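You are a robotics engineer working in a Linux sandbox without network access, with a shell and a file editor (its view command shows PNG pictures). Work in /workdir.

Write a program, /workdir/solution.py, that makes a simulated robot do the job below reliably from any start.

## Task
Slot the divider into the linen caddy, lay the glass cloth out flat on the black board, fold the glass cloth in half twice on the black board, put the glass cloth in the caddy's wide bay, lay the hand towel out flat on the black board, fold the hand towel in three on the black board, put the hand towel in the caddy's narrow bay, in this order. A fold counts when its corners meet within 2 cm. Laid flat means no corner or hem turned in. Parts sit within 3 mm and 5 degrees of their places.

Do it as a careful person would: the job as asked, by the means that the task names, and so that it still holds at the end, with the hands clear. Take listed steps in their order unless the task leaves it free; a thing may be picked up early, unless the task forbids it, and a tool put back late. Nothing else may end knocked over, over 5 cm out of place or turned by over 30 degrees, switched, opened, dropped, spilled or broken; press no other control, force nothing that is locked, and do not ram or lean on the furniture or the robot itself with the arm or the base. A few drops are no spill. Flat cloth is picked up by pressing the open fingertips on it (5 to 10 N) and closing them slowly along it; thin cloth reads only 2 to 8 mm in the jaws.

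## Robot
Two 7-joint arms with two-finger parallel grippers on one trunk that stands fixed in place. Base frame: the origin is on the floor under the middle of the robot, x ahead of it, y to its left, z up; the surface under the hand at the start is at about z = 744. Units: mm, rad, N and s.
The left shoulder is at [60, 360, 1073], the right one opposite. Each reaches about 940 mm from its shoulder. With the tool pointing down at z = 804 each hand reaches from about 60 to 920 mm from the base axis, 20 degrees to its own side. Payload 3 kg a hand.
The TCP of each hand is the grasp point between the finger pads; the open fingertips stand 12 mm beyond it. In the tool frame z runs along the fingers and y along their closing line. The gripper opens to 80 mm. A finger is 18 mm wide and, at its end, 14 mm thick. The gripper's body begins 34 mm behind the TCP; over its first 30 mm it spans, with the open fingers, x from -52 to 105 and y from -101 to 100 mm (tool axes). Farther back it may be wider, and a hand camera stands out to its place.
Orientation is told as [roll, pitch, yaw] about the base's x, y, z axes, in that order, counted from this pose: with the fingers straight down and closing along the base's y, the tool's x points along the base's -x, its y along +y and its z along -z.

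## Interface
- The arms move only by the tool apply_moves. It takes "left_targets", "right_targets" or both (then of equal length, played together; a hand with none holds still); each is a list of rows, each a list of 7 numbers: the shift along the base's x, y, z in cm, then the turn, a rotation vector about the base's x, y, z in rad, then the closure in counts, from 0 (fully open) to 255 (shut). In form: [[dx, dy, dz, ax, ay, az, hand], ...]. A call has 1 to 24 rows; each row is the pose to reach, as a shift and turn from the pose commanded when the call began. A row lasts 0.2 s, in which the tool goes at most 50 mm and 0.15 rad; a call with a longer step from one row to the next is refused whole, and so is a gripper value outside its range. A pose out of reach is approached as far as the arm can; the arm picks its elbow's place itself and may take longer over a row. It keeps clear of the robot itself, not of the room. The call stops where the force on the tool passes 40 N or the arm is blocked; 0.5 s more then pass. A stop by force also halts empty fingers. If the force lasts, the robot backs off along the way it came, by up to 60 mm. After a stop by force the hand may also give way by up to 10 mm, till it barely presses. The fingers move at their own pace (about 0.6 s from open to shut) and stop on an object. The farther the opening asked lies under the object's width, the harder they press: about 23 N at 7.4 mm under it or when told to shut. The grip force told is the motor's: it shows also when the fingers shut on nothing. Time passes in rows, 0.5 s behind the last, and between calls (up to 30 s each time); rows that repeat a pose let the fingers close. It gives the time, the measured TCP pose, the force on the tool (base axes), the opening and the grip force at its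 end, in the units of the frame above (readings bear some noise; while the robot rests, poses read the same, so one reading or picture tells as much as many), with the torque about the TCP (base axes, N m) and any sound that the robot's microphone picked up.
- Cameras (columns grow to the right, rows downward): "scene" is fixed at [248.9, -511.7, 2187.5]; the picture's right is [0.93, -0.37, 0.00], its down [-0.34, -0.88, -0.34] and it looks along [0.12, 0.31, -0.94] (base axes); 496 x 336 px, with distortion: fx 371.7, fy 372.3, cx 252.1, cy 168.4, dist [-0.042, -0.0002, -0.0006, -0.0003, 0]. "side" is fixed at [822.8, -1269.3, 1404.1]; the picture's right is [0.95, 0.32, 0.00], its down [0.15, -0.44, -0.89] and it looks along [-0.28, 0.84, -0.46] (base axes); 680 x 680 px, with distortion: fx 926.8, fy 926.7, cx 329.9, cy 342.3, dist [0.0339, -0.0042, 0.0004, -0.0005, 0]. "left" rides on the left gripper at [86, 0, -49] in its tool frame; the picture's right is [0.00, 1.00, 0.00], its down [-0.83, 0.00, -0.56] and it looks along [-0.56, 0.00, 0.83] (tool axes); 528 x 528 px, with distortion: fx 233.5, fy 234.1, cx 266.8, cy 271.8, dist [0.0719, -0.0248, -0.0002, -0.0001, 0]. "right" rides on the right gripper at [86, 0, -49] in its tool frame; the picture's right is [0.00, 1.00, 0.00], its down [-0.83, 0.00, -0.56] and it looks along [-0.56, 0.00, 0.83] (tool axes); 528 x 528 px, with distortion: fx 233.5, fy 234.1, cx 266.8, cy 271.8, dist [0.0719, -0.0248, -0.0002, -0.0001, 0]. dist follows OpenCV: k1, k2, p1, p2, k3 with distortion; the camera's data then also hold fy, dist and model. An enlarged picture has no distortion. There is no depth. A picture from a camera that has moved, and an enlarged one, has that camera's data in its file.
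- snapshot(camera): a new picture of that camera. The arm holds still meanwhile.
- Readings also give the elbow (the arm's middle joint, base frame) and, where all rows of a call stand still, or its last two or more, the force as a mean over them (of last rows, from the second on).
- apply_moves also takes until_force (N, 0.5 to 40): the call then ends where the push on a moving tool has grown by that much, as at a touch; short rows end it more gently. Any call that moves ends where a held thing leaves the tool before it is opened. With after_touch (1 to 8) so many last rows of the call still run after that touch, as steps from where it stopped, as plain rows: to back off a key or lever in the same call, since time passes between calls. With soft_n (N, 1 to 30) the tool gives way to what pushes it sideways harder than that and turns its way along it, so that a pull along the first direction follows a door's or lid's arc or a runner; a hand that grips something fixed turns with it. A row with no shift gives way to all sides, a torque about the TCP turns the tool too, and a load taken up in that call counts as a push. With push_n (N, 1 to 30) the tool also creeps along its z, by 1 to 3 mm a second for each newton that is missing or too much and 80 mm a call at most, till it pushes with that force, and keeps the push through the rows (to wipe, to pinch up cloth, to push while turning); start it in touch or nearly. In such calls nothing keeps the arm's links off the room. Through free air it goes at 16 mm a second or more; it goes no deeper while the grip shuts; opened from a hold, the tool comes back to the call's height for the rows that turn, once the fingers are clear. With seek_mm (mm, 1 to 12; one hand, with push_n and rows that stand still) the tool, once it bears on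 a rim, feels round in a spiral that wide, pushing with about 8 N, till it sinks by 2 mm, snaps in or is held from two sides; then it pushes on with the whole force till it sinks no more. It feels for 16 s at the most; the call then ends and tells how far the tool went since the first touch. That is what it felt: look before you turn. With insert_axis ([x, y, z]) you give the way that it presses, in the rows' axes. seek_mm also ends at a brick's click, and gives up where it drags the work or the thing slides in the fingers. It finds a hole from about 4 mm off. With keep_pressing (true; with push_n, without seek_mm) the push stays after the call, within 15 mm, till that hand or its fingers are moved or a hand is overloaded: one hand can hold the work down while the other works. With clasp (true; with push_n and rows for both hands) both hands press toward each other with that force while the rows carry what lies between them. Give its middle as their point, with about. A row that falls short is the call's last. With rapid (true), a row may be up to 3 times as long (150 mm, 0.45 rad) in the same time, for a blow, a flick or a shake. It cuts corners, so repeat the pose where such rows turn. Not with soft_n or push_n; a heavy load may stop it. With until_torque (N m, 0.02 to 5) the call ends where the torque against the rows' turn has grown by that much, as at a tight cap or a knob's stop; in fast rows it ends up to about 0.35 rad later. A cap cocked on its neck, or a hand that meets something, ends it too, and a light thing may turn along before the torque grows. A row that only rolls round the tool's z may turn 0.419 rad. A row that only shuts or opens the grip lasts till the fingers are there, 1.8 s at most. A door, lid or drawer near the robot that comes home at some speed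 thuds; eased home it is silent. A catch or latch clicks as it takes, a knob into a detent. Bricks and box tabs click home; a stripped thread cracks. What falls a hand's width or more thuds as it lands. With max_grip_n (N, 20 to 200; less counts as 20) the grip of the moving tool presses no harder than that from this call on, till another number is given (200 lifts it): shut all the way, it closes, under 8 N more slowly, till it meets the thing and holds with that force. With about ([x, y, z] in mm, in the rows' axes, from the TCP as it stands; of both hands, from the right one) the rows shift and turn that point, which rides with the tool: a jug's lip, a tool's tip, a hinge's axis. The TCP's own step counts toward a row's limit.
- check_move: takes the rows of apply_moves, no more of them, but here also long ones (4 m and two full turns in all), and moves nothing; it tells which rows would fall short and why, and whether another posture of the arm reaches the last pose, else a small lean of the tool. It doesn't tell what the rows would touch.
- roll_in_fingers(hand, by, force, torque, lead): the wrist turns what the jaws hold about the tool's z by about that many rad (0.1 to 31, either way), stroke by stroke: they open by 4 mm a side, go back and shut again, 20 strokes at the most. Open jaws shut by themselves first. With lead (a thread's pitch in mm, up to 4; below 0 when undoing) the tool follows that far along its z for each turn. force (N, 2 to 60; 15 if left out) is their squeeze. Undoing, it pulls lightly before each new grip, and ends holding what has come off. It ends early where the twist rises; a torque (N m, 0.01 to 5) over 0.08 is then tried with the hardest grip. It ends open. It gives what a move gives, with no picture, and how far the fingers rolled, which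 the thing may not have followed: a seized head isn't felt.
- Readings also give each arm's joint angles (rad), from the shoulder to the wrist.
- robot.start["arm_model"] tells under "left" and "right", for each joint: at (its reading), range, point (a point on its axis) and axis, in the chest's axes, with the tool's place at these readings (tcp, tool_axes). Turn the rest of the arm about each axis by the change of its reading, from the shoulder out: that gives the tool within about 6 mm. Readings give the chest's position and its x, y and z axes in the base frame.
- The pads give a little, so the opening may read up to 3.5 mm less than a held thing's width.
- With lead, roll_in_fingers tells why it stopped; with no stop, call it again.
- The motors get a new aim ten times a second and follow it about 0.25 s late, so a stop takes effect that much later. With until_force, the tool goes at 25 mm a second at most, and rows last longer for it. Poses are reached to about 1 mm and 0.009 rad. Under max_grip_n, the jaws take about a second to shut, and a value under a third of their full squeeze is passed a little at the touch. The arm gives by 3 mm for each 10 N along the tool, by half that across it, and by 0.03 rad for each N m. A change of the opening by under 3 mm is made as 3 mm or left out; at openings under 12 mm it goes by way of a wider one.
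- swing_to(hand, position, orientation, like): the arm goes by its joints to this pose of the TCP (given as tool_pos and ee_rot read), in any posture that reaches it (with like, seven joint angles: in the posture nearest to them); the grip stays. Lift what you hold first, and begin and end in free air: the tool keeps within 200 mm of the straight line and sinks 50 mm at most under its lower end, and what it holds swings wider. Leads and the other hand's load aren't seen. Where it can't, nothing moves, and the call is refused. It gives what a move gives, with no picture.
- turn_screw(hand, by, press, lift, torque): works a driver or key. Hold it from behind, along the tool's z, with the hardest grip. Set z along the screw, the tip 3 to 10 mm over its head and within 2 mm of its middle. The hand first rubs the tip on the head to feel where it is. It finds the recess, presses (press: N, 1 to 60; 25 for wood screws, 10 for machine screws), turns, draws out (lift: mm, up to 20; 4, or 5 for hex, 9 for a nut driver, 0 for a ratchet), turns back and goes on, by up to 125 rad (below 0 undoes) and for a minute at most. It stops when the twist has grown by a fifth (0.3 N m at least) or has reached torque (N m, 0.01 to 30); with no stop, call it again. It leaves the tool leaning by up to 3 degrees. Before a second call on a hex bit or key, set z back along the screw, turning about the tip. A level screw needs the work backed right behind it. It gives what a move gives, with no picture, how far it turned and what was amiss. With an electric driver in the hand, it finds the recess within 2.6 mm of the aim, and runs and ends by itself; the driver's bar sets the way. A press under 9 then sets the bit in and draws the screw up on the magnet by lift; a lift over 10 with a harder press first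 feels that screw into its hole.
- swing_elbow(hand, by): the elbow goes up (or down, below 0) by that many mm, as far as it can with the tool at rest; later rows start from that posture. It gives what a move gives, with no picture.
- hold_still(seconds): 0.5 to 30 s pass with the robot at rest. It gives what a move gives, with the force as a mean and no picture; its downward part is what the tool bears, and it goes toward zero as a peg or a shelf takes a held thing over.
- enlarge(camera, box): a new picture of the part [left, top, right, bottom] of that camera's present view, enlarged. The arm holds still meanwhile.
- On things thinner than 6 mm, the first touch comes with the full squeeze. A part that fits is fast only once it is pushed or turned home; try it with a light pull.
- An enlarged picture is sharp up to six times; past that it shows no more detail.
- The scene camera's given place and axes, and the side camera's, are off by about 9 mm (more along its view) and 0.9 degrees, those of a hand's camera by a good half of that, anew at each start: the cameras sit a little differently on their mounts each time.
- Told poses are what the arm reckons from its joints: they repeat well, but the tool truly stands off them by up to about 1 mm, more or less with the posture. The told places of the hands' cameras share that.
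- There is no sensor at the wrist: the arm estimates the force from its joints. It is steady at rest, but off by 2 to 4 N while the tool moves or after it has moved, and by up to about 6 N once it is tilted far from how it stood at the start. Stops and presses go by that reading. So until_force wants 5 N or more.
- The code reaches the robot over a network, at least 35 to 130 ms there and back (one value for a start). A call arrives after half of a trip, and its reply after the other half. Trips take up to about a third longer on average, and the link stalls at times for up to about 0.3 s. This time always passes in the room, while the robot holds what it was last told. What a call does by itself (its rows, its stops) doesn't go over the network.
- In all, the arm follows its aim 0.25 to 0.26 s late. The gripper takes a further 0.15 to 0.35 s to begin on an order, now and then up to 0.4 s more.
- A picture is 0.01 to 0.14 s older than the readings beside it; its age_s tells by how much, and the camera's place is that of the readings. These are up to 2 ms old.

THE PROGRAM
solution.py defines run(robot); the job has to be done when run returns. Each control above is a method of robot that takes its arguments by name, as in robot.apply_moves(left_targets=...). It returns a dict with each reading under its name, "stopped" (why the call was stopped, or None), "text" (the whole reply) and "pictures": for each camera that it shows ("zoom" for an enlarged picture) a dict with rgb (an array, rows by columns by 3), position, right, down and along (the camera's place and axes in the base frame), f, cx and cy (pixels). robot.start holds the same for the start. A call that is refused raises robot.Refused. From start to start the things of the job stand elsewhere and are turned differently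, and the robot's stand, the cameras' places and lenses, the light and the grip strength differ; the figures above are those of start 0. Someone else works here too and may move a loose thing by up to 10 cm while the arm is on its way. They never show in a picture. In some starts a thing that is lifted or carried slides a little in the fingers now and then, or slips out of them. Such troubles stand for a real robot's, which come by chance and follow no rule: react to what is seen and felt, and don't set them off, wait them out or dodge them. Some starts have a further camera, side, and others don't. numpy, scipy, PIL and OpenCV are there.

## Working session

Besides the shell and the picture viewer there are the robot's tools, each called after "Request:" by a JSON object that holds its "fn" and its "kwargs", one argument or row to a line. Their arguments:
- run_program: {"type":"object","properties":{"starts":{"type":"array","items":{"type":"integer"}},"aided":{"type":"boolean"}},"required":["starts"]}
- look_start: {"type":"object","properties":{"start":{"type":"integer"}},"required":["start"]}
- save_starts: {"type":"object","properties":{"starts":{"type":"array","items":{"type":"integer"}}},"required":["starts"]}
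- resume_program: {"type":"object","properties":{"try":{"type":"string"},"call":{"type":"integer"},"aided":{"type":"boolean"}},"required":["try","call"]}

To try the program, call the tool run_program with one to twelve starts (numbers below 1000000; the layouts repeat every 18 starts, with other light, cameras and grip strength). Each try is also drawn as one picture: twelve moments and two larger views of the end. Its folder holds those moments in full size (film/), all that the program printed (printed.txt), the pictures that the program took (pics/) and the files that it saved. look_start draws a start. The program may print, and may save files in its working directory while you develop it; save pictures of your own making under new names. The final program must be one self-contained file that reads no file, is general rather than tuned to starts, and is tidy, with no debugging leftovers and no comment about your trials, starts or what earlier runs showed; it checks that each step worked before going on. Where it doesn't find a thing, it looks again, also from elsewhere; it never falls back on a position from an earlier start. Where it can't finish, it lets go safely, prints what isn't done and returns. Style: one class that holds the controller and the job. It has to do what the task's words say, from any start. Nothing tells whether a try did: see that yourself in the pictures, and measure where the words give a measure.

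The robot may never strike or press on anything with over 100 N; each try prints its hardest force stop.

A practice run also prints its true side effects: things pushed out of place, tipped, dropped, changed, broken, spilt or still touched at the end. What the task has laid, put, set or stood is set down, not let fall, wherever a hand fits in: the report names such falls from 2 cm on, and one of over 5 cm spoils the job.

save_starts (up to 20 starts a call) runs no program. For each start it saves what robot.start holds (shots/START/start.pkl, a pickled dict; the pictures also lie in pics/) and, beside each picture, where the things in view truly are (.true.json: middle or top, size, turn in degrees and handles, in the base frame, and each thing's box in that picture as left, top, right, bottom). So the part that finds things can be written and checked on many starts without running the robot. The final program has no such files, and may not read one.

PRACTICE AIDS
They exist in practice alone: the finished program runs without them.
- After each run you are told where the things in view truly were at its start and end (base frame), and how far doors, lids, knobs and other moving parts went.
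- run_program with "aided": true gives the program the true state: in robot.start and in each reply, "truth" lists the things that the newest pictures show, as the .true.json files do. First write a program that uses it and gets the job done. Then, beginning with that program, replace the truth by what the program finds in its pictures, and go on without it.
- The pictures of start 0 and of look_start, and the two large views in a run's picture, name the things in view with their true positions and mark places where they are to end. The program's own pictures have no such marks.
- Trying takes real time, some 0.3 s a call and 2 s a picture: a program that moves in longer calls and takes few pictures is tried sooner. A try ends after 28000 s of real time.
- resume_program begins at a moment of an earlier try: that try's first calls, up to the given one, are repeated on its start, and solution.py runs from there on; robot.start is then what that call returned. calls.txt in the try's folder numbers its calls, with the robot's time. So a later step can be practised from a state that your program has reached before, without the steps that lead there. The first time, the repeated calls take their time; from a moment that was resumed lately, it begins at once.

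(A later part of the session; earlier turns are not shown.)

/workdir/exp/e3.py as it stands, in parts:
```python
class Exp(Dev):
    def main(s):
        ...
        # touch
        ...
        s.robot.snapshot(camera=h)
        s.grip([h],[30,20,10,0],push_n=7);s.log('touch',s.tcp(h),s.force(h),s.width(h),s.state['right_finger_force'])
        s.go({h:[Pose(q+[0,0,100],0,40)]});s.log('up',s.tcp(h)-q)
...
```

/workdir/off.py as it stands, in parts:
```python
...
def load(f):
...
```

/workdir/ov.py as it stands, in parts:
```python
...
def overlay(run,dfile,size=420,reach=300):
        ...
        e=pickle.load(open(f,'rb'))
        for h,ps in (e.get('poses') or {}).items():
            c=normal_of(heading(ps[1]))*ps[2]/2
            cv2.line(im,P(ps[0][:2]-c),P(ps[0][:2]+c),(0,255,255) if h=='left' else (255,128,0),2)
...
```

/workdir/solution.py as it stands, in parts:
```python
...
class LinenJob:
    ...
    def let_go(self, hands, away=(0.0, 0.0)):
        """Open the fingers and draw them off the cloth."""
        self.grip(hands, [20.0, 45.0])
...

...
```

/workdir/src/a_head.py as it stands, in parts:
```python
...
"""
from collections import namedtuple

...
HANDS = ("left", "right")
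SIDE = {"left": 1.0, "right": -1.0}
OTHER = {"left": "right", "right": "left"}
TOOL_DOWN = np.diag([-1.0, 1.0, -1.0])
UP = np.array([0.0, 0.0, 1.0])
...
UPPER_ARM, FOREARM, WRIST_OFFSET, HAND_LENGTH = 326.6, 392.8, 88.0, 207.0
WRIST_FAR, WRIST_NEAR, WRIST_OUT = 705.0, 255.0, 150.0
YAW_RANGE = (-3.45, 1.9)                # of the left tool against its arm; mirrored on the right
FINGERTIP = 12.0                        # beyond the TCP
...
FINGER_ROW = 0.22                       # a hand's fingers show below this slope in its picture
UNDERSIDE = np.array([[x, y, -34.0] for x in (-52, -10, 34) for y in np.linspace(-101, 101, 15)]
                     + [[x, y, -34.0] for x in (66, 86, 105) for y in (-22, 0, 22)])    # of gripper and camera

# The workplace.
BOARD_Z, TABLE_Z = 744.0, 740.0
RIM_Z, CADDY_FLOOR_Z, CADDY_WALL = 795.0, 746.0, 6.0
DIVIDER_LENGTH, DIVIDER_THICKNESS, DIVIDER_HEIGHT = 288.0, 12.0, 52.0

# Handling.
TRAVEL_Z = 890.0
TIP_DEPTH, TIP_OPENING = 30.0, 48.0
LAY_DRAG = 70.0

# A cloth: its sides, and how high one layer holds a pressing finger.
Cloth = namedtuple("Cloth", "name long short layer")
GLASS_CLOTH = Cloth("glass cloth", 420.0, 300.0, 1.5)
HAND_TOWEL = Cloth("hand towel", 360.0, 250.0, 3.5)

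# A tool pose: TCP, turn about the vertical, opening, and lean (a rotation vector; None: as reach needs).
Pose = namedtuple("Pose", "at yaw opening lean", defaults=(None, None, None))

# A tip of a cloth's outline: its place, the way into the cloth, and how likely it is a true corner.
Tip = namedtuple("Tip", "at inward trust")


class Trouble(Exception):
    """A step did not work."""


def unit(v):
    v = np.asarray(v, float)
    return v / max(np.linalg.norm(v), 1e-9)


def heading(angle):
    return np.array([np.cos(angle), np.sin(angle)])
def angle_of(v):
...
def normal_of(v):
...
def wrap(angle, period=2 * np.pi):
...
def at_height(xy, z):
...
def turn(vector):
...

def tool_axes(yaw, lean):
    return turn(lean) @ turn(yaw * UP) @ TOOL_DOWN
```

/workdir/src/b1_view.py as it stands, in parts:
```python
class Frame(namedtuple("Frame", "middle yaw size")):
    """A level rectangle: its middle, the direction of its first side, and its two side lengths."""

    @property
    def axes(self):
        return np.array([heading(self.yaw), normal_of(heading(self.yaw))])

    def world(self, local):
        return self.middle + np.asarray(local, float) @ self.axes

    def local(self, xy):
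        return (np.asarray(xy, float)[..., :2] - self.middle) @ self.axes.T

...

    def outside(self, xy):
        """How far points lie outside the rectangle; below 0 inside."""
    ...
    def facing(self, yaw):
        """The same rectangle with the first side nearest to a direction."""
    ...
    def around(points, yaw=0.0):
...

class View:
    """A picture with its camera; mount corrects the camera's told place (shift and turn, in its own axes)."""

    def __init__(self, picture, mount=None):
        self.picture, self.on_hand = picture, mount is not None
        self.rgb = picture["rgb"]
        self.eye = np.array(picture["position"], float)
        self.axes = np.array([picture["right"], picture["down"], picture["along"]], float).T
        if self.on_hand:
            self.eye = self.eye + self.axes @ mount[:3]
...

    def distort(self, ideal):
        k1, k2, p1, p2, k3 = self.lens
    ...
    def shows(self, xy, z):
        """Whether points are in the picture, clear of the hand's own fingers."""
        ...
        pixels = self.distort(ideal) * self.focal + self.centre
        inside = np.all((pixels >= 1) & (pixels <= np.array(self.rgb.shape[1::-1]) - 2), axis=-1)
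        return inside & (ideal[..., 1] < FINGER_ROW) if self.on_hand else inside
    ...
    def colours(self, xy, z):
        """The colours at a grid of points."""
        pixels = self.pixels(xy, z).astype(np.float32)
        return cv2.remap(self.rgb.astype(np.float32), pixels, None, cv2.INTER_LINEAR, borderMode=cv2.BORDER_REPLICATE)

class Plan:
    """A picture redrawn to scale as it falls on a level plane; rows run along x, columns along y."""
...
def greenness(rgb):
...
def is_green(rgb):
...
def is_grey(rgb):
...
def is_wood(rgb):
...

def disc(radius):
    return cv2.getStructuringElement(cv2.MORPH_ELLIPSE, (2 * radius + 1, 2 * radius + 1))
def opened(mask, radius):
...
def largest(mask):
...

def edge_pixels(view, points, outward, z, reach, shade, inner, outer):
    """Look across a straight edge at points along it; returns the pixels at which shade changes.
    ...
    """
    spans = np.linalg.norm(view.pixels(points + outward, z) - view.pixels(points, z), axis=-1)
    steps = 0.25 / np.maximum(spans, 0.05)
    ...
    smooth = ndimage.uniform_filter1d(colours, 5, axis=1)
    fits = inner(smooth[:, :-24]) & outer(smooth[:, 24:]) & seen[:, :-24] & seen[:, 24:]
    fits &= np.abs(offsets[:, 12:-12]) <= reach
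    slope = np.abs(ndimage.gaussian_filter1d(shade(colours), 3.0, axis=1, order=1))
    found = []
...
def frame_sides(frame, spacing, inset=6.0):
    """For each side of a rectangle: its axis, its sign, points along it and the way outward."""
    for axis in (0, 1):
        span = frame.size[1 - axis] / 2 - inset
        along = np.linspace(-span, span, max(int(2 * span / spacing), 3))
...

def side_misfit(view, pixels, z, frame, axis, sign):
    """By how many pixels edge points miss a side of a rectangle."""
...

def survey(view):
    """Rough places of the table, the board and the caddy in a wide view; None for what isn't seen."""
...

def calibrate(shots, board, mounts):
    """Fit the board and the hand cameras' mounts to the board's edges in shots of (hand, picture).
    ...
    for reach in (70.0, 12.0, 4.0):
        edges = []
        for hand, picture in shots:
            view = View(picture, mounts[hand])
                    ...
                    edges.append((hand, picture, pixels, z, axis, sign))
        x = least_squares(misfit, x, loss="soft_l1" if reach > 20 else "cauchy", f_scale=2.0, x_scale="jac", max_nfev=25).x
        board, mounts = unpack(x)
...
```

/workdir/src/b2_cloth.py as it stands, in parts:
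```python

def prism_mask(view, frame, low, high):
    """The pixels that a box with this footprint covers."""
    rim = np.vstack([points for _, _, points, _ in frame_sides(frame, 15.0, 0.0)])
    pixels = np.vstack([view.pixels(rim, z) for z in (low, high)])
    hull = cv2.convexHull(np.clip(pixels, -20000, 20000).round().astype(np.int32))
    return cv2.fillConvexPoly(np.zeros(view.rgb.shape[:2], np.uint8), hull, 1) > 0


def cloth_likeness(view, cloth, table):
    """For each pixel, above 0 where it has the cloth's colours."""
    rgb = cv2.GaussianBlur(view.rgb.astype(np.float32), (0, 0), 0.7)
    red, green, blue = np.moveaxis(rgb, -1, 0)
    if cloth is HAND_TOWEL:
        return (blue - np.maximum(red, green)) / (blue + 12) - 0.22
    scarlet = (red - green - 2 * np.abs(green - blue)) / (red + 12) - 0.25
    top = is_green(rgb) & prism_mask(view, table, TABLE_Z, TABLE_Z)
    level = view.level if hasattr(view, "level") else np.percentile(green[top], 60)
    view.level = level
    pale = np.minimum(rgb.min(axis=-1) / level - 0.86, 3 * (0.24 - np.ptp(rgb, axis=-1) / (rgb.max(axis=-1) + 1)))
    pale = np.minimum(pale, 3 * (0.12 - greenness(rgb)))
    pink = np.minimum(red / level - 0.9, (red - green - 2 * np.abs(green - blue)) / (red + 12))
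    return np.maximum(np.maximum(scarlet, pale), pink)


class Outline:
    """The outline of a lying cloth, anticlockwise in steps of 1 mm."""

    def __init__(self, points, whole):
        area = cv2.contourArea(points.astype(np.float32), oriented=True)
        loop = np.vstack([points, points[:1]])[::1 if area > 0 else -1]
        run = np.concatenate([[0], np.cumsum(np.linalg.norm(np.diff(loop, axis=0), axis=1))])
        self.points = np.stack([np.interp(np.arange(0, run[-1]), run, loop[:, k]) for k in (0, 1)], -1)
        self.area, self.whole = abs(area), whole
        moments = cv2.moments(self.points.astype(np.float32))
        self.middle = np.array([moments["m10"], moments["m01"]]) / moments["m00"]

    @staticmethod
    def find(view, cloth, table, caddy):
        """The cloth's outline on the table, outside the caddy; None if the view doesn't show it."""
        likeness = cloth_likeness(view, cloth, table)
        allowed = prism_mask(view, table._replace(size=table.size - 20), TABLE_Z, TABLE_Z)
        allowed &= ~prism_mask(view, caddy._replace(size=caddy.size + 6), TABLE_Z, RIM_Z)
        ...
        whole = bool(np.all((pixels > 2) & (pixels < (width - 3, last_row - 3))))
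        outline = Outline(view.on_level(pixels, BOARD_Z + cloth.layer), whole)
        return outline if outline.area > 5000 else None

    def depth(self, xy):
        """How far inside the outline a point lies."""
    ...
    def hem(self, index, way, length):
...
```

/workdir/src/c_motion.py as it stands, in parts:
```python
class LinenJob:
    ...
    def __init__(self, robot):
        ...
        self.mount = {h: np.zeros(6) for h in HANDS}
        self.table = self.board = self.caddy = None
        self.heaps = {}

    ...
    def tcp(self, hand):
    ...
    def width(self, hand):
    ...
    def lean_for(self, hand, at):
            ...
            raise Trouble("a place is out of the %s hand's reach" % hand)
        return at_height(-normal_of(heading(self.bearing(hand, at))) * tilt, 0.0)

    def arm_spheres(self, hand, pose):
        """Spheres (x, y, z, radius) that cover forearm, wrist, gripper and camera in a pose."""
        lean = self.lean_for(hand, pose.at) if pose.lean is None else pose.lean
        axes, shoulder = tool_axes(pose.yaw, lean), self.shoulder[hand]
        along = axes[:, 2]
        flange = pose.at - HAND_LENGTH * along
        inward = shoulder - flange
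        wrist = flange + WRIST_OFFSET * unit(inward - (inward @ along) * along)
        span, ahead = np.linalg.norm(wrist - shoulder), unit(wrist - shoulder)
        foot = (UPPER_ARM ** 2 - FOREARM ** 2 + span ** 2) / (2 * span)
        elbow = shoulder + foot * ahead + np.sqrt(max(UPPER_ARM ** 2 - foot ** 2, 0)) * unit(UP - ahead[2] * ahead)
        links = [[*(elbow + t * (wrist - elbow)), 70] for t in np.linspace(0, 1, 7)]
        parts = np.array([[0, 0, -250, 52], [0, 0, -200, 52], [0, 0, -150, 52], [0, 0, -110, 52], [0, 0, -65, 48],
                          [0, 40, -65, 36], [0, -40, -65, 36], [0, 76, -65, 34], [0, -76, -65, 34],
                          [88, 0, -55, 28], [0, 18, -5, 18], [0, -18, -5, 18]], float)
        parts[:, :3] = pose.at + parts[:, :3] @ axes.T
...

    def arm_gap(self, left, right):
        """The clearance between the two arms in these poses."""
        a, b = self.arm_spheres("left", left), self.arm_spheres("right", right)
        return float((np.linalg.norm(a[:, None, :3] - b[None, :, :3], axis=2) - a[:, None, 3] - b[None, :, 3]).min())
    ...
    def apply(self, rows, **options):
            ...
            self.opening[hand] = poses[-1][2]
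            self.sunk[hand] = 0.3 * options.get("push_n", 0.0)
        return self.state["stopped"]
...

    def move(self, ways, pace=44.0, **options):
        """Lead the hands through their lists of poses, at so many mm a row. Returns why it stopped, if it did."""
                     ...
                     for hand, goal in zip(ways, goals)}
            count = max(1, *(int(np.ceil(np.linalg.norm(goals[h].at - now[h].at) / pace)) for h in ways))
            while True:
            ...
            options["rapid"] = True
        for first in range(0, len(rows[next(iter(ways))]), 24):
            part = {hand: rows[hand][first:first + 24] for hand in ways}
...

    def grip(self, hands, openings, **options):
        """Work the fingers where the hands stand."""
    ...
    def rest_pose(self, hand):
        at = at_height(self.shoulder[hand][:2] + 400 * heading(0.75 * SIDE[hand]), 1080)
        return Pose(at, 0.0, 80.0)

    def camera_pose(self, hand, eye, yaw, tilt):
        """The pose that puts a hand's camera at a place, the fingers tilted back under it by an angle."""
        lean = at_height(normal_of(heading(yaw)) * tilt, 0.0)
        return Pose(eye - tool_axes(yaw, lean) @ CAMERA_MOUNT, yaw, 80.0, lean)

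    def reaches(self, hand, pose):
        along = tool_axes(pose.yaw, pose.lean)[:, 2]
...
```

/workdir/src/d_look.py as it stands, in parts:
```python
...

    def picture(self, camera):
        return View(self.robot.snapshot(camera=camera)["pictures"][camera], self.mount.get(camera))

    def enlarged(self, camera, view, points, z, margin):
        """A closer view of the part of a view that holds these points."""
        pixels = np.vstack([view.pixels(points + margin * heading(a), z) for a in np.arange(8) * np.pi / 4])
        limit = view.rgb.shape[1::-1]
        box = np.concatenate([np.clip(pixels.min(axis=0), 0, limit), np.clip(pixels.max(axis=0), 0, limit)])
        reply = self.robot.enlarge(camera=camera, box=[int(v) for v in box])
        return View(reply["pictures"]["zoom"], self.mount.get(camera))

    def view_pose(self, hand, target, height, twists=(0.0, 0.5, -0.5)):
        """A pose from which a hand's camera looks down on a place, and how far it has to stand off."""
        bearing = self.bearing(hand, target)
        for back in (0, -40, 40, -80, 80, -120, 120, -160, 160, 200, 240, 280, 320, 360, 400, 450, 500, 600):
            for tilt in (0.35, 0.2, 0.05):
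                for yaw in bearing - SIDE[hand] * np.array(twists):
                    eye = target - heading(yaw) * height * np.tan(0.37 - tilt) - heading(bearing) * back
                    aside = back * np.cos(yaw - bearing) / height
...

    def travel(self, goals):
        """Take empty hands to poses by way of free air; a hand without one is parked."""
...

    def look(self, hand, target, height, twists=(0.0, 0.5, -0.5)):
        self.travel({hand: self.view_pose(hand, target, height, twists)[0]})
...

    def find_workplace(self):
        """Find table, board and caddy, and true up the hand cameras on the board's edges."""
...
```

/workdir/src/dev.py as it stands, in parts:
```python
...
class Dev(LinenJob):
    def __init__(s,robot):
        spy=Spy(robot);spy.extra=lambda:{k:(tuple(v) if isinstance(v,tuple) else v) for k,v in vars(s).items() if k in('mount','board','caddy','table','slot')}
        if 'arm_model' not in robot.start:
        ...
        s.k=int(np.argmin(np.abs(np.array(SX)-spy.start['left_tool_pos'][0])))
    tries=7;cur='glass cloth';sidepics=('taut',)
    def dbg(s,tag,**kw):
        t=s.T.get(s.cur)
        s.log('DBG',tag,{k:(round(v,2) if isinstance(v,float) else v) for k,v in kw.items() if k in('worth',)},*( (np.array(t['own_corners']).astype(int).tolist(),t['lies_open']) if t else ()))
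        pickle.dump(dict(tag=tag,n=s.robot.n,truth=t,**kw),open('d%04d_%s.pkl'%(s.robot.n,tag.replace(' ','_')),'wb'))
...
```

```bash
cd /workdir; cp -r src /tmp/src_v1; python3 - <<'EOF'
import re
def sub(f,a,b,n=1):
    s=open(f).read();assert a in s,(f,a);open(f,'w').write(s.replace(a,b) if n==0 else s.replace(a,b,n))
def cut(f,a,b,new):
    s=open(f).read();i=s.index(a);j=s.index(b,i) if b else len(s);open(f,'w').write(s[:i]+new+s[j:])
f='src/a_head.py'
cut(f,'# The workplace.','class Trouble','''# The workplace.
BOARD_Z, TABLE_Z = 744.0, 740.0
RIM_Z, CADDY_FLOOR_Z, CADDY_WALL = 795.0, 746.0, 8.0
CADDY_SIZE = np.array([306.0, 374.0])
SLOT_OFFSET = 23.0                      # from the caddy's middle
DIVIDER_SIZE, DIVIDER_HEIGHT = np.array([288.0, 12.0]), 52.0

# Handling.
TRAVEL_Z = 890.0
ARM_GAP = 22.0                          # kept between the arms
HEM_INSET, HEM_DEPTH = 14.0, 24.0       # a corner is pinched so far along its hem and so far in from it
HEM_OPENING = 40.0
LAY_DRAG = 60.0

# A cloth: its sides, and how high one layer holds a pressing finger.
Cloth = namedtuple("Cloth", "name long short layer")
GLASS_CLOTH = Cloth("glass cloth", 422.0, 302.0, 2.0)
HAND_TOWEL = Cloth("hand towel", 352.0, 242.0, 3.7)

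# A tool pose: TCP, turn about the vertical, opening, and lean (a rotation vector; None: as reach needs).
Pose = namedtuple("Pose", "at yaw opening lean", defaults=(None, None, None))

# A tip of a cloth's outline: its place, the ways along its two edges, the angle between these, and how
# much it looks like a corner that lies open.
Tip = namedtuple("Tip", "at edges angle square")

# A way to pinch cloth: where, along what line and from what opening the fingers close, whether they stand
# astride the cloth rather than on it, and how much less it is liked than the best way.
Nip = namedtuple("Nip", "at closing opening astride cost", defaults=(False, 0.0))


''')
sub(f,'''class Trouble''','''class Trouble''')
sub(f,'''UNDERSIDE =''','''HAND_SPHERES = np.array([[0, 0, -250, 50], [0, 0, -200, 50], [0, 0, -150, 48], [0, 0, -110, 50], [0, 0, -65, 36],
                         [42, -42, -130, 32], [-38, 0, -95, 24], [0, 40, -65, 36], [0, -40, -65, 36],
                         [0, 76, -65, 34], [0, -76, -65, 34], [88, 0, -55, 28], [0, 18, -5, 18], [0, -18, -5, 18]], float)
UNDERSIDE =''')
sub(f,'''def tool_axes(yaw, lean):
    return turn(lean) @ turn(yaw * UP) @ TOOL_DOWN
''','''def tool_axes(yaw, lean):
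    return turn(lean) @ turn(yaw * UP) @ TOOL_DOWN


def lean_toward(way):
    """The lean that points the fingers toward a level direction, by as many rad as that is long."""
    return at_height(-normal_of(way), 0.0)


def fingertips(pose):
    return pose.at + FINGERTIP * tool_axes(pose.yaw, pose.lean)[:, 2]
''')
f='src/b1_view.py'
cut(f,'class View:','        self.eye = np.array','''class View:
    """A picture with its camera.

    mount corrects a hand camera's told place (shift and turn, in its own axes); gain scales the colours.
    """

    def __init__(self, picture, mount=None, gain=1.0):
        self.picture, self.on_hand, self.gain = picture, mount is not None, gain
''')
sub(f,'''    def distort(self, ideal):''','''    @property
    def rgb(self):
        return (self.picture["rgb"] * self.gain).astype(np.float32)

    @property
    def size(self):
        return np.array(self.picture["rgb"].shape[1::-1])

    def distort(self, ideal):''')
sub(f,'np.array(self.rgb.shape[1::-1]) - 2','self.size - 2')
sub(f,'cv2.remap(self.rgb.astype(np.float32), pixels','cv2.remap(self.rgb, pixels')
sub(f,'''def disc(radius)''','''def redness(rgb):
    return (rgb[..., 0] - rgb[..., 1]) / (rgb[..., 0] + 8)


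def disc(radius)''')
cut(f,'def edge_pixels','    spans = np.linalg.norm(view.pixels(points + outward','''# How a box-shaped thing stands out: the height of its top, the shade that changes at its edge, and a test
# of the colours just inside and just outside that edge.
Looks = namedtuple("Looks", "top shade parts")
BOARD_LOOKS = Looks(BOARD_Z, lambda c: c[..., 1], lambda inner, outer: is_grey(inner) & is_green(outer))
CADDY_LOOKS = Looks(RIM_Z, lambda c: c[..., 0] - 0.5 * c[..., 2],
                    lambda inner, outer: is_wood(inner) & (inner[..., 0] > 85)
                    & (~is_wood(outer) | (outer[..., 0] < 0.6 * inner[..., 0])))
DIVIDER_LOOKS = Looks(TABLE_Z + DIVIDER_HEIGHT, lambda c: c[..., 1] - 0.5 * c[..., 0],
                      lambda inner, outer: (redness(inner) > 0.1) & (redness(outer) < 0.05))


def edge_pixels(view, points, outward, z, reach, looks):
    """Look across a straight edge at points along it; returns the pixels at which the shade changes."""
''')
sub(f,'inner(smooth[:, :-24]) & outer(smooth[:, 24:])','looks.parts(smooth[:, :-24], smooth[:, 24:])')
sub(f,'gaussian_filter1d(shade(colours)','gaussian_filter1d(looks.shade(colours)')
sub(f,'span = frame.size[1 - axis] / 2 - inset','span = max(frame.size[1 - axis] / 2 - inset, 2.0)')
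sub(f,'''def side_misfit''','''def box_edges(view, frame, reach, looks):
    """What a view shows of a box's outline, near a footprint: for each side its pixels, height, axis and sign."""
    for axis, sign, points, outward in frame_sides(frame, 14.0, reach / 2 + 6):
        z = TABLE_Z if (view.eye[:2] - points[0]) @ outward > 0 else looks.top
        points = points[view.shows(points, z)]
        pixels = edge_pixels(view, points, outward, z, reach, looks) if len(points) > 2 else []
        if len(pixels):
            yield pixels, z, axis, sign


def side_misfit''')
sub(f,'''def survey(view):''','''def fit_box(view, frame, reaches, looks):
    """Shift and turn a box's footprint until it fits a view, seeking its edges within ever smaller reaches.

    Returns the footprint and, for each axis and sign, how many edge points bear that side out.
    """
    def misfits(x):
        return [side_misfit(view, pixels, z, Frame(x[:2], x[2], frame.size), axis, sign) for pixels, z, axis, sign in edges]

    for reach in reaches:
        edges = list(box_edges(view, frame, reach, looks))
        first = np.array([*frame.middle, frame.yaw])
        x = least_squares(lambda x: np.concatenate(misfits(x) + [(x - first) * (0.01, 0.01, 1.0)]), first,
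                          loss="soft_l1", f_scale=1.5, x_scale=(1, 1, 0.01)).x
        frame = Frame(x[:2], x[2], frame.size)
    support = np.zeros((2, 2), int)
    for (_, _, axis, sign), misfit in zip(edges, misfits(x)):
        support[axis, int(sign > 0)] = np.sum(np.abs(misfit) < 3)
    return frame, support


def rough_divider(view, table, caddy):
    """The rough footprint of the long brown thing on the table; None if the view doesn't show it."""
    plan = Plan(view, view.eye, 700, TABLE_Z + DIVIDER_HEIGHT / 2, 2.0)
    toward = view.eye[:2] - plan.xy
    share = DIVIDER_HEIGHT / 2 / (view.eye[2] - RIM_Z)
    free = np.minimum(caddy.outside(plan.xy + share * toward), caddy.outside(plan.xy - share * toward)) > 4
    brown = (redness(plan.rgb) > 0.1) & (redness(plan.rgb) < 0.42) & plan.seen & free & (table.outside(plan.xy) < 0)
    mask = largest(opened(brown, 1))
    if mask.sum() < 300:
        return None
    frame = Frame.around(plan.xy[mask])
    frame = frame.facing(frame.yaw + np.pi / 2 * np.argmax(frame.size))
    return frame if frame.size[0] > 0.5 * DIVIDER_SIZE[0] and frame.size[1] < 100 else None


def slot_side(view, caddy):
    """On which side of the caddy's middle its end walls bear the ribs of the slot."""
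    def contrast(side):
        local = np.stack(np.meshgrid((caddy.size[0] / 2 - CADDY_WALL - np.array([3, 5, 7])) * [[1], [-1]],
                                     side * SLOT_OFFSET + np.arange(-17, 18), indexing="ij"), -1)
        return view.colours(caddy.world(local), RIM_Z - 4)[..., 0].std(axis=1).sum()

    return max((1, -1), key=contrast)


def survey(view):''')
cut(f,'''        edges = []
        for hand, picture in shots:''','        x = least_squares(misfit, x','''        edges = [(hand, picture, *edge) for hand, picture in shots
                 for edge in box_edges(View(picture, mounts[hand], tints[hand]), board, reach, BOARD_LOOKS)]
''')
sub(f,'def calibrate(shots, board, mounts):','''def tint_of(views, board):
    """The gains that make the black board neutral in one camera's views."""
    grid = board.world(np.stack(np.meshgrid(*np.outer(board.size, np.linspace(-0.35, 0.35, 30))), -1))
    colour = np.median(np.vstack([view.colours(grid, BOARD_Z)[view.shows(grid, BOARD_Z)] for view in views]), axis=0)
    return colour.mean() / colour


def calibrate(shots, board, mounts, tints):''')

f='src/b2_cloth.py'
cut(f,'def prism_mask','class Outline','''def prism_mask(view, frame, low, high):
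    """The pixels that a box with this footprint covers."""
    rim = np.vstack([points for _, _, points, _ in frame_sides(frame, 15.0, 0.0)])
    pixels = np.vstack([view.pixels(rim, z) for z in (low, high)])
    hull = cv2.convexHull(np.clip(pixels, -20000, 20000).round().astype(np.int32))
    return cv2.fillConvexPoly(np.zeros(view.size[::-1], np.uint8), hull, 1) > 0


def cloth_likeness(rgb, cloth):
    """For each pixel, above 0 where it has the cloth's colours; the table's green is taken to read 100."""
    red, green, blue = np.moveaxis(rgb, -1, 0)
    if cloth is HAND_TOWEL:
        return (blue - np.maximum(red, green)) / (blue + 12) - 0.2
    scarlet = (red - green - 2 * np.abs(green - blue)) / (red + 12)
    pale = np.minimum((red + green) / 200 - 0.92, 3 * (0.24 - np.ptp(rgb, axis=-1) / (rgb.max(axis=-1) + 1)))
    pale = np.minimum(pale, 3 * (0.12 - greenness(rgb)))
    return np.maximum(np.maximum(scarlet - 0.25, pale), np.minimum(red / 100 - 0.9, scarlet))


def trace_edge(view, start, end, z, slack):
    """Follow the plainest edge that leads from within slack of one place to within slack of another.

    Returns its points, 3 mm apart, and for each whether an edge shows there.
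    """
    along = unit(end - start)
    runs, offsets = np.arange(0, np.linalg.norm(end - start)), np.arange(-45.0, 46.0)
    grid = start + runs[:, None, None] * along + offsets[:, None] * normal_of(along)
    slope = np.abs(ndimage.gaussian_filter(np.log(view.colours(grid, z)[..., 2] + 8), (2.0, 1.0), order=(0, 1)))[::3]
    cost = -np.minimum(slope / 0.03, 1) - 0.3 * np.minimum(slope / 0.2, 1)
    cost[[0, -1]] += 1000 * (np.abs(offsets) > slack)
    total, steps = cost[0], []
    for row in cost[1:]:
        options = np.stack([np.r_[np.inf, total[:-1]] + 0.12, total, np.r_[total[1:], np.inf] + 0.12])
        steps.append(options.argmin(axis=0) - 1)
        total = options.min(axis=0) + row
    path = [int(np.argmin(total))]
    for step in steps[::-1]:
        path.append(path[-1] + step[path[-1]])
    cells = np.arange(len(path)), path[::-1]
    return grid[::3][cells], slope[cells] > 0.018


''')
sub(f,'likeness = cloth_likeness(view, cloth, table)','likeness = cloth_likeness(cv2.GaussianBlur(view.rgb, (0, 0), 0.7), cloth)')
sub(f,'table._replace(size=table.size - 20)','table._replace(size=table.size - 10)')
sub(f,'def __init__(self, points, whole):','def __init__(self, view, points, whole):')
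sub(f,'self.area, self.whole = abs(area), whole','self.view, self.area, self.whole = view, abs(area), whole')
sub(f,'outline = Outline(view.on_level','outline = Outline(view, view.on_level')
cut(f,'    def depth(self, xy)',None,'''    def edge(self, index, way, length):
        """The line that fits the outline on one side of a point: a point, its direction, the worst misfit."""
        part = self.points[(index + way * np.arange(length // 5, length)) % len(self.points)]
        middle = part.mean(axis=0)
        along = np.linalg.svd(part - middle, full_matrices=False)[2][0]
        along = along * np.sign(along @ (part[-1] - part[0]))
        return middle, along, float(np.abs((part - middle) @ normal_of(along)).max())

    def wedge(self, index, length):
        """The wedge of two lines at a point: its apex, directions, angle and how far the outline falls short of it."""
        (first, one, rough_one), (second, two, rough_two) = self.edge(index, -1, length), self.edge(index, 1, length)
        angle = float(np.arccos(np.clip(one @ two, -1, 1)))
        if not 0.7 < angle < 2.3:
            return self.points[index], (one, two), angle, np.inf
        apex = first + one * np.linalg.solve(np.array([one, -two]).T, second - first)[0]
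        return apex, (one, two), angle, max(np.linalg.norm(self.points - apex, axis=1).min(), 1.5 * rough_one, 1.5 * rough_two)

    def tips(self):
        """The outline's points; an open corner is sharp and square, between straight hems."""
        def bend(span):
            back, ahead = self.points - np.roll(self.points, span, 0), np.roll(self.points, -span, 0) - self.points
            return wrap(np.arctan2(*ahead.T[::-1]) - np.arctan2(*back.T[::-1]))

        sharp = bend(6) + bend(14) + bend(30)
        tips = []
        for index in np.flatnonzero((sharp == ndimage.maximum_filter1d(sharp, 51, mode="wrap")) & (sharp > 1.8)):
            apex, edges, angle, blunt = self.wedge(index, 28)
            wide = [unit(self.points[(index + way * 50) % len(self.points)] - self.points[index]) for way in (-1, 1)]
            spread = float(np.arccos(np.clip(wide[0] @ wide[1], -1, 1)))
            square = float(np.exp(-((angle - np.pi / 2) / 0.3) ** 2 - ((spread - np.pi / 2) / 0.3) ** 2
                                  - (max(blunt - 1.8, 0) / 1.5) ** 2))
            tips.append(Tip(apex, edges, spread, square) if square > 0.4 else Tip(self.points[index], wide, spread, square))
        return tips

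    def span(self, xy, way, reach=60):
        """From where to where the cloth extends along a line through a point in it, over a finger's width."""
        offsets = self.points - xy
        along = (offsets @ way)[(np.abs(offsets @ normal_of(way)) < 10) & (np.abs(offsets @ way) < reach)]
        if (along < 0).sum() < 16 or (along > 0).sum() < 16:
            return -reach, reach
        return along.min(), along.max()

    def corners(self, yaw):
        """The four corners of a roughly oblong cloth, in the order of a Frame's, and how blunt the worst is."""
        frame = Frame.around(self.points, yaw)
        corners, worst = [], 0.0
        for way in Frame(np.zeros(2), frame.yaw, np.ones(2)).corners():
            index = int(np.argmax(self.points @ way))
            apex = self.wedge(index, 55)[0]
            blunt = np.linalg.norm(self.points - apex, axis=1).min()
            corners.append(apex if blunt < 25 else self.points[index])
            worst = max(worst, blunt)
        return np.array(corners), float(worst)

    def strays(self, corners):
        """How far the outline strays from the straight lines between corners."""
        ring = corners.astype(np.float32)
        return max(abs(cv2.pointPolygonTest(ring, (float(x), float(y)), True)) for x, y in self.points[::4])


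def side_lengths(corners):
    return np.linalg.norm(np.roll(corners, -1, axis=0) - corners, axis=1)
''')

f='src/c_motion.py'
sub(f,'''        self.table = self.board = self.caddy = None
        self.heaps = {}''','''        self.tint = {}
        self.table = self.board = self.caddy = self.slot = self.heap = None''')
sub(f,'return at_height(-normal_of(heading(self.bearing(hand, at))) * tilt, 0.0)','return lean_toward(heading(self.bearing(hand, at)) * tilt)')
sub(f,'lean = at_height(normal_of(heading(yaw)) * tilt, 0.0)','lean = lean_toward(-heading(yaw) * tilt)')
cut(f,'        lean = self.lean_for(hand, pose.at) if pose.lean is None else pose.lean','    def arm_gap','''        lean = self.lean_for(hand, pose.at) if pose.lean is None else pose.lean
        axes, shoulder = tool_axes(pose.yaw, lean), self.shoulder[hand]
        wrist = self.wrist(hand, pose.at, axes[:, 2])
        span, ahead = np.linalg.norm(wrist), unit(wrist)
        foot = (UPPER_ARM ** 2 - FOREARM ** 2 + span ** 2) / (2 * span)
        elbow = foot * ahead + np.sqrt(max(UPPER_ARM ** 2 - foot ** 2, 0)) * unit(UP - ahead[2] * ahead)
        plate = at_height(unit(normal_of(ahead)), 0.0)
        links = [[*(shoulder + wrist + t * (elbow - wrist) + aside * plate), radius]
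                 for t, aside, radius in ((0, 0, 58), (0, 80, 50), (0.17, 75, 48), (0.35, 55, 48), (0.45, 0, 60),
                                          (0.63, 0, 65), (0.8, 0, 80), (1, 0, 100))]
        return np.vstack([links, np.c_[pose.at + HAND_SPHERES[:, :3] @ axes.T, HAND_SPHERES[:, 3]]])

''')
sub(f,'''    def arm_spheres(self''','''    def wrist(self, hand, at, along):
        """Where the wrist is, from the shoulder, with the TCP at a place and the fingers along a direction."""
        offset = at - HAND_LENGTH * along - self.shoulder[hand]
        return offset - WRIST_OFFSET * unit(offset - (offset @ along) * along)

    def reaches(self, hand, pose):
        wrist = self.wrist(hand, pose.at, tool_axes(pose.yaw, pose.lean)[:, 2])
        twist = SIDE[hand] * (pose.yaw - self.bearing(hand, pose.at))
        return (WRIST_NEAR <= np.linalg.norm(wrist) <= WRIST_FAR and np.hypot(*wrist[:2]) >= WRIST_OUT
                and YAW_RANGE[0] <= twist <= YAW_RANGE[1])

    def clears(self, pose):
        """Whether gripper and camera keep off the table and the caddy in a pose."""
        under = pose.at + UNDERSIDE @ tool_axes(pose.yaw, pose.lean).T
        return bool(np.all(under[:, 2] > np.where(self.caddy.outside(under) < 6, RIM_Z + 1.5, BOARD_Z + 9)))

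    def fitted(self, hand, point, yaw, lean, axis):
        """The pose with the fingertips at a point that leans about an axis no further than it must; or None."""
        for tilt in np.outer(np.arange(33) * 0.04, (1, -1)).ravel()[1:]:
            leaning = lean + tilt * axis
            pose = Pose(point - FINGERTIP * tool_axes(yaw, leaning)[:, 2], yaw, None, leaning)
            if self.reaches(hand, pose) and self.clears(pose):
                return pose
        return None

    def stance(self, points, yaws, level=False):
        """Poses that bring the fingertips of one hand or both to points; None if there are none.

        Hands that come close lean apart. With level, both fingertips of a hand stay at one height.
        """
        for splay in np.arange(5) * 0.08:
            poses = {}
            for hand, point in points.items():
                lean = lean_toward(splay * unit(points.get(OTHER[hand], point) - point))
                axis = lean_toward(heading(yaws[hand] if level else self.bearing(hand, point)))
                poses[hand] = self.fitted(hand, point, yaws[hand], (lean @ axis) * axis if level else lean, axis)
                if poses[hand] is None:
                    return None
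            if len(poses) == 1 or self.arm_gap(poses) > ARM_GAP:
                return poses
        return None

    def arm_spheres(self''')
sub(f,'''    def arm_gap(self, left, right):''','''    def arm_gap(self, poses):''')
sub(f,'''a, b = self.arm_spheres("left", left), self.arm_spheres("right", right)''','''a, b = (self.arm_spheres(hand, poses[hand]) for hand in HANDS)''')
s=open(f).read();i=s.rindex('    def reaches(self, hand, pose)');open(f,'w').write(s[:i]+'''    def route_gap(self, stages):
        """The least clearance between the arms on the way through pairs of poses."""
        return min(self.arm_gap({h: Pose(*(p + t * (q - p) for p, q in zip(a[h], b[h]))) for h in HANDS})
                   for a, b in zip(stages, stages[1:]) for t in np.linspace(0, 1, 10))

    def travel(self, goals):
        """Take empty hands to poses by way of free air; a hand without one is parked."""
        def shifted(poses, apart):
            across = at_height(unit((poses["left"].at - poses["right"].at)[:2]), 0.0)
            moved = {}
            for hand, pose in poses.items():
                pose = pose._replace(at=at_height(pose.at, max(pose.at[2], TRAVEL_Z)))
                aside = pose._replace(at=pose.at + SIDE[hand] * apart * across)
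                moved[hand] = aside if self.reaches(hand, aside) else pose
            return moved

        def parked(hand, pose):
            rest = self.rest_pose(hand)
            return rest._replace(yaw=self.bearing(hand, rest.at) + pose.yaw - self.bearing(hand, pose.at))

        goals = {hand: goals.get(hand) or self.rest_pose(hand) for hand in HANDS}
        now = {hand: self.pose(hand) for hand in HANDS}
        first, last, out, back = shifted(now, 0), shifted(goals, 0), shifted(now, 90), shifted(goals, 90)
        detours = [[], [back], [out], [out, back]] + [[{**first, h: back[h]}, back] for h in HANDS]
        detours.append([out] + [{h: parked(h, poses[h]) for h in HANDS} for poses in (now, goals)] + [back])
        wanted = min(50, self.arm_gap(first) - 3, self.arm_gap(last) - 3)
        detour = next((d for d in detours if self.route_gap([first, *d, last]) > wanted), detours[-1])
        stages = [first] * int(min(p.at[2] for p in now.values()) < TRAVEL_Z - 30) + detour + [last]
        stages += [goals] * int(min(p.at[2] for p in goals.values()) < TRAVEL_Z)
        self.go(stages, 100.0)

    def untwist(self):
        """Bring back up an elbow that has swung aside, as the clearance between the arms counts on that."""
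        for hand in HANDS:
            pose, angles = self.pose(hand), self.state[hand + "_joint angles"]
            ahead = unit(self.wrist(hand, pose.at, self.axes(hand)[:, 2])[:2])
            elbow = self.state[hand + "_elbow"] - self.shoulder[hand]
            if abs(elbow[:2] @ normal_of(ahead)) > 110 or abs(angles[2]) > 1.0:
                base = -SIDE[hand] * angle_of(ahead)
                like = [base, np.arctan2(elbow[:2] @ ahead, elbow[2]) - 0.255, 0.0, angles[3], 0.0, angles[5],
                        base + SIDE[hand] * pose.yaw]
                self.log("untwist", hand, elbow[:2] @ normal_of(ahead), angles)
                try:
                    self.state = self.robot.swing_to(hand=hand, position=pose.at.tolist(), like=[float(a) for a in like],
                                                     orientation=list(self.state[hand + "_ee_rot"]))
                except self.robot.Refused:
                    continue
                self.log("untwisted", self.state[hand + "_joint angles"])
''')
# move() now takes a list of stages {hand: pose}
cut(f,'    def move(self, ways','            count = max(1,','''    def move(self, stages, pace=44.0, **options):
        """Lead hands through stages of {hand: pose}, at so many mm a row. Returns why it stopped, if it did."""
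        rapid = pace > 46
        turn_pace = 0.36 if rapid else 0.135
        now = {hand: self.pose(hand) for hand in stages[0]}
        rows = {hand: [] for hand in now}
        for stage in stages:
            goals = {hand: Pose(now[hand].at if goal.at is None else np.asarray(goal.at, float),
                                now[hand].yaw if goal.yaw is None else goal.yaw,
                                now[hand].opening if goal.opening is None else goal.opening, goal.lean)
                     for hand, goal in stage.items()}
''')
s=open(f).read();i=s.index('    def move(');j=s.index('    def grip(');s=s[:i]+s[i:j].replace('in ways','in now').replace('iter(ways)','iter(now)').replace('ways','stages')+s[j:];open(f,'w').write(s)
sub(f,'return Pose(at, 0.0, 80.0)','return Pose(at, 0.0, 80.0, np.zeros(3))')

f='src/d_look.py'
cut(f,'    def picture','    def view_pose','''    def picture(self, camera):
        """A new view, its colours scaled so that the board is neutral and the table's green reads 100."""
        view = View(self.robot.snapshot(camera=camera)["pictures"][camera], self.mount.get(camera), self.tint.get(camera, 1.0))
        if self.tint:
            rgb = view.rgb
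            top = is_green(cv2.blur(rgb, (5, 5))) & prism_mask(view, self.table, TABLE_Z, TABLE_Z)
            if top.sum() > 200:
                view.gain = view.gain * 100 / np.percentile(rgb[top][:, 1], 60)
        return view

    def enlarged(self, camera, view, points, z, margin):
        """A closer view of the part of a view that holds these points."""
        pixels = np.vstack([view.pixels(points + margin * heading(a), z) for a in np.arange(8) * np.pi / 4])
        box = np.concatenate([np.clip(pixels.min(axis=0), 0, view.size), np.clip(pixels.max(axis=0), 0, view.size)])
        reply = self.robot.enlarge(camera=camera, box=[int(v) for v in box])
        return View(reply["pictures"]["zoom"], self.mount.get(camera), view.gain)

''')
cut(f,'    def travel','    def look','')
cut(f,'    def find_workplace',None,'''    def overview(self):
        self.travel({})
        return self.picture("scene")

    def find_workplace(self):
        """Find table, board and caddy, and true up the hand cameras on the board's edges."""
        scene = self.overview()
        self.table, rough, self.caddy = survey(scene)
        for hand, place in (("right", (550, -350)), ("right", (550, -650)), ("left", (550, 100))):
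            if rough is None or self.caddy is None:
                table, board, caddy = survey(self.look(hand, np.array(place), 560))
                self.table, rough, self.caddy = self.table or table, rough or board, self.caddy or caddy
        if rough is None or self.caddy is None:
            raise Trouble("the board or the caddy isn't seen")
        shots = [(hand, self.robot.start["pictures"][hand]) for hand in HANDS]
        for hand, offset, height, twist in (("left", (0, 0), 430, 0.0), ("left", (-170, 170), 230, 1.2),
                                            ("left", (60, 190), 260, -1.0), ("right", (0, 0), 430, 0.0),
                                            ("right", (-170, 130), 220, 1.4), ("right", (170, -170), 220, 2.4),
                                            ("right", (170, -170), 220, -1.2)):
            shots.append((hand, self.look(hand, rough.world(offset), height, (twist,)).picture))
        self.tint = {hand: tint_of([View(p, self.mount[hand]) for h, p in shots if h == hand], rough) for hand in HANDS}
        self.tint["scene"] = tint_of([scene], rough)
        self.board, self.mount, misfit = calibrate(shots, rough, self.mount, self.tint)
        self.log("calibrated", self.board, misfit, self.tint)
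        if misfit > 1:
            raise Trouble("the board's edges aren't seen clearly")
        shift = self.board.corners()[2] - rough.corners()[2]
        self.table = self.table._replace(middle=self.table.middle + shift, yaw=self.board.yaw)
        self.caddy = self.squared(self.caddy._replace(middle=self.caddy.middle + shift))

    @staticmethod
    def squared(caddy):
        """A rough footprint of the caddy with its true size, the first side along the slot."""
        return caddy.facing(caddy.yaw + np.pi / 2 * np.argmin(caddy.size))._replace(size=CADDY_SIZE)

    def hand_for(self, xy):
        return min(HANDS, key=lambda hand: np.linalg.norm(xy - self.shoulder[hand][:2]))

    def above(self, hand, frame, z, yaw=None):
        """The pose over a thing's middle with the jaws across its first side, as near to a yaw as can be."""
        yaw = self.bearing(hand, frame.middle) - 0.5 * SIDE[hand] if yaw is None else yaw
        at = at_height(frame.middle, z)
        return Pose(at, min(self.yaws(hand, at, frame.yaw), key=lambda y: abs(y - yaw)), 80.0, self.lean_for(hand, at))

    def find_caddy(self):
        """Measure the caddy from straight above; returns the view."""
        for attempt in range(5):
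            hand = self.hand_for(self.caddy.middle)
            self.travel({hand: self.above(hand, self.caddy, RIM_Z + 270)})
            view = self.picture(hand)
            caddy, support = fit_box(view, self.caddy, (110.0, 40.0, 10.0, 4.0), CADDY_LOOKS)
            self.log("caddy", caddy, support.tolist())
            moved = np.linalg.norm(caddy.middle - self.caddy.middle)
            if support.max(axis=1).min() >= 10:
                self.caddy = caddy
                if moved < 15 and support.min() >= 6:
                    return view
            else:
                self.caddy = self.squared(survey(self.overview())[2] or self.caddy)
        raise Trouble("the caddy isn't seen clearly")

    def find_cloth(self, cloth, near=None, height=470.0):
        """The cloth's outline, seen from above by a hand; it is sought near a place first, then everywhere."""
        places = [near, None] + [self.table.world((x, y)) for y in (450, 0, -450) for x in (-120, 120)]
        for place in places[near is None:]:
            if place is None:
                rough = Outline.find(self.overview(), cloth, self.table, self.caddy)
                if rough is None:
                    continue
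                place = rough.middle
            for rise in (0.0, 50.0, 90.0):
                hand = min(HANDS, key=lambda h: self.view_pose(h, place, height + rise)[1]
                           + 0.05 * np.linalg.norm(place - self.shoulder[h][:2]))
                view = self.look(hand, place, height + rise)
                outline = Outline.find(view, cloth, self.table, self.caddy)
                other = Outline.find(view, HAND_TOWEL, self.table, self.caddy) if cloth is GLASS_CLOTH else None
                if other and (other.whole or self.heap is None):
                    self.heap = Frame.around(other.points)
                if outline is None:
                    break
                place = Frame.around(outline.points).middle
                if outline.whole:
                    close = self.enlarged(hand, view, outline.points, BOARD_Z, 25.0)
                    self.untwist()
                    return Outline.find(close, cloth, self.table, self.caddy) or outline
        raise Trouble("the %s isn't seen" % cloth.name)
''')
EOF
cat > src/d_z_divider.py <<'EOF'

    # ------------------------------------------------------------------ the divider

    def find_divider(self, view):
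        """Measure the divider from straight above; it is sought in a view first, then all over the table."""
        for place in [None] + [self.table.world((x, y)) for y in (-400, 0, 400) for x in (120, -120)]:
            if place is not None:
                view = self.look(self.hand_for(place), place, 450.0)
            divider = rough_divider(view, self.table, self.caddy)
            for _ in range(3 if divider else 0):
                hand, aim = self.hand_for(self.caddy.middle), divider.middle
                self.travel({hand: self.above(hand, divider, RIM_Z + 270)})
                view = self.picture(hand)
                divider = rough_divider(view, self.table, self.caddy)
                if divider is None:
                    break
                divider, support = fit_box(view, divider._replace(size=DIVIDER_SIZE), (20.0, 20.0, 6.0), DIVIDER_LOOKS)
                self.log("divider", divider, support.tolist())
                if np.linalg.norm(divider.middle - aim) < 20 and support[0].min() >= 2 and support[1].min() >= 8:
                    return divider
        raise Trouble("the divider isn't seen standing on the table")

    def take_divider(self, hand, divider):
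        """Grip the divider by the middle of its top edge and lift it; False if it isn't there any more."""
        top = TABLE_Z + DIVIDER_HEIGHT
        yaw = self.pose(hand).yaw
        self.go([{hand: self.above(hand, divider, top + 45, yaw)}], 70.0)
        seen, support = fit_box(self.picture(hand), divider, (10.0, 4.0), DIVIDER_LOOKS)
        self.log("close look", divider.local(seen.middle), support.tolist())
        if support[1].max() < 4 or abs(divider.local(seen.middle)[1]) > 4:
            return False
        grasp = self.above(hand, divider, top - DIVIDER_BITE, yaw)._replace(opening=40.0)
        if self.move([{hand: grasp}], 20.0):
            return False
        self.grip([hand], [20.0, 0.0])
        gripped = self.holds_divider(hand)
        self.log("gripped", self.width(hand), self.state[hand + "_finger_force"], self.force(hand))
        if not gripped:
            self.grip([hand], [60.0])
        self.move([{hand: Pose(at_height(grasp.at, RIM_Z + DIVIDER_HEIGHT + 10))}], 30.0)
        return self.holds_divider(hand)

    def holds_divider(self, hand):
        return self.opening[hand] == 0 and -4.5 < self.width(hand) - DIVIDER_SIZE[1] < 3

    def lower_divider(self, hand, miss):
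        """Dip one end into its slot, slide it against the wall, level the divider and lower it; True once home."""
        slot = Frame(self.caddy.world((0, self.slot + miss)), self.caddy.yaw, DIVIDER_SIZE)
        yaw = self.above(hand, slot, RIM_Z + 60).yaw
        ahead = heading(yaw)
        wall = slot.middle - (CADDY_SIZE[0] / 2 - CADDY_WALL) * ahead
        heel = np.array([DIVIDER_SIZE[0] / 2, 0.0, DIVIDER_HEIGHT - DIVIDER_BITE - 12])

        def stage(play, z, tilt):
            lean = lean_toward(tilt * ahead)
            return [{hand: Pose(at_height(wall + play * ahead, z) - tool_axes(yaw, lean) @ heel, yaw, None, lean)}]

        self.go(stage(6, RIM_Z + 32, 0.0) + stage(6, RIM_Z + 20, 0.07))
        seen, support = fit_box(self.picture(hand), self.caddy, (12.0, 4.0), CADDY_LOOKS)
        self.log("hover look", self.caddy.local(seen.middle), support.tolist())
        self.dbg("hover")
        if self.move(stage(6, RIM_Z, 0.07), 4.0, until_force=6.0):
            return False
        self.move(stage(-1.5, RIM_Z, 0.07), 1.5, until_force=6.0)
        play = ((self.tcp(hand) + self.axes(hand) @ heel)[:2] - wall) @ ahead + 0.8
        self.log("against the wall", play, self.force(hand))
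        if self.move([s for tilt in (0.05, 0.035, 0.02, 0.0) for s in stage(play, RIM_Z, tilt)], 4.0, until_force=8.0):
            return False
        self.move(stage(play, CADDY_FLOOR_Z + 16, 0.0), 5.0, until_force=15.0)
        self.grip([hand], [0.0] * 5, push_n=8.0)
        self.log("lowered", self.tcp(hand), self.force(hand))
        return self.holds_divider(hand) and self.tcp(hand)[2] < CADDY_FLOOR_Z + DIVIDER_HEIGHT - DIVIDER_BITE + 8

    def divider_sits(self, hand):
        """Press the divider home with the shut fingers; True if it then lies in the slot, at its height."""
        top = CADDY_FLOOR_Z + DIVIDER_HEIGHT
        over = self.tcp(hand)
        self.go([{hand: Pose(at_height(over, top + 30))}])
        self.grip([hand], [0.0])
        self.move([{hand: Pose(at_height(over, top + FINGERTIP + 3))}], 4.0, until_force=6.0)
        self.grip([hand], [0.0] * 6, push_n=20.0)
        self.log("pressed", self.tcp(hand), self.force(hand))
        return abs(self.tcp(hand)[2] - FINGERTIP - top) < 2.5

    def fit_divider(self):
        view = self.find_caddy()
        self.slot = SLOT_OFFSET * slot_side(view, self.caddy)
        hand = self.hand_for(self.caddy.middle)
        for attempt in range(4):
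            if self.take_divider(hand, self.find_divider(view)):
                break
            view = self.find_caddy()
        else:
            raise Trouble("the divider could not be picked up")
        for miss in (0.0, 2.5, -2.5):
            if self.lower_divider(hand, miss):
                break
            self.go([{hand: Pose(at_height(self.tcp(hand), RIM_Z + DIVIDER_HEIGHT + 10))}], 20.0)
        else:
            raise Trouble("the divider would not go into its slot")
        self.grip([hand], [40.0])
        if not self.divider_sits(hand):
            raise Trouble("the divider doesn't sit in its slot")
EOF
sed -i 's/^LAY_DRAG = 60.0/LAY_DRAG = 60.0                         # a cloth is drawn so much further than it is long\nDIVIDER_BITE = 13.0                     # the TCP under the divider'"'"'s top/' src/a_head.py
cat > src/e_pinch.py <<'EOF'

    # ------------------------------------------------------------------ pinching cloth

    def surface(self, nip):
        """The height of what lies under the higher of the two fingers."""
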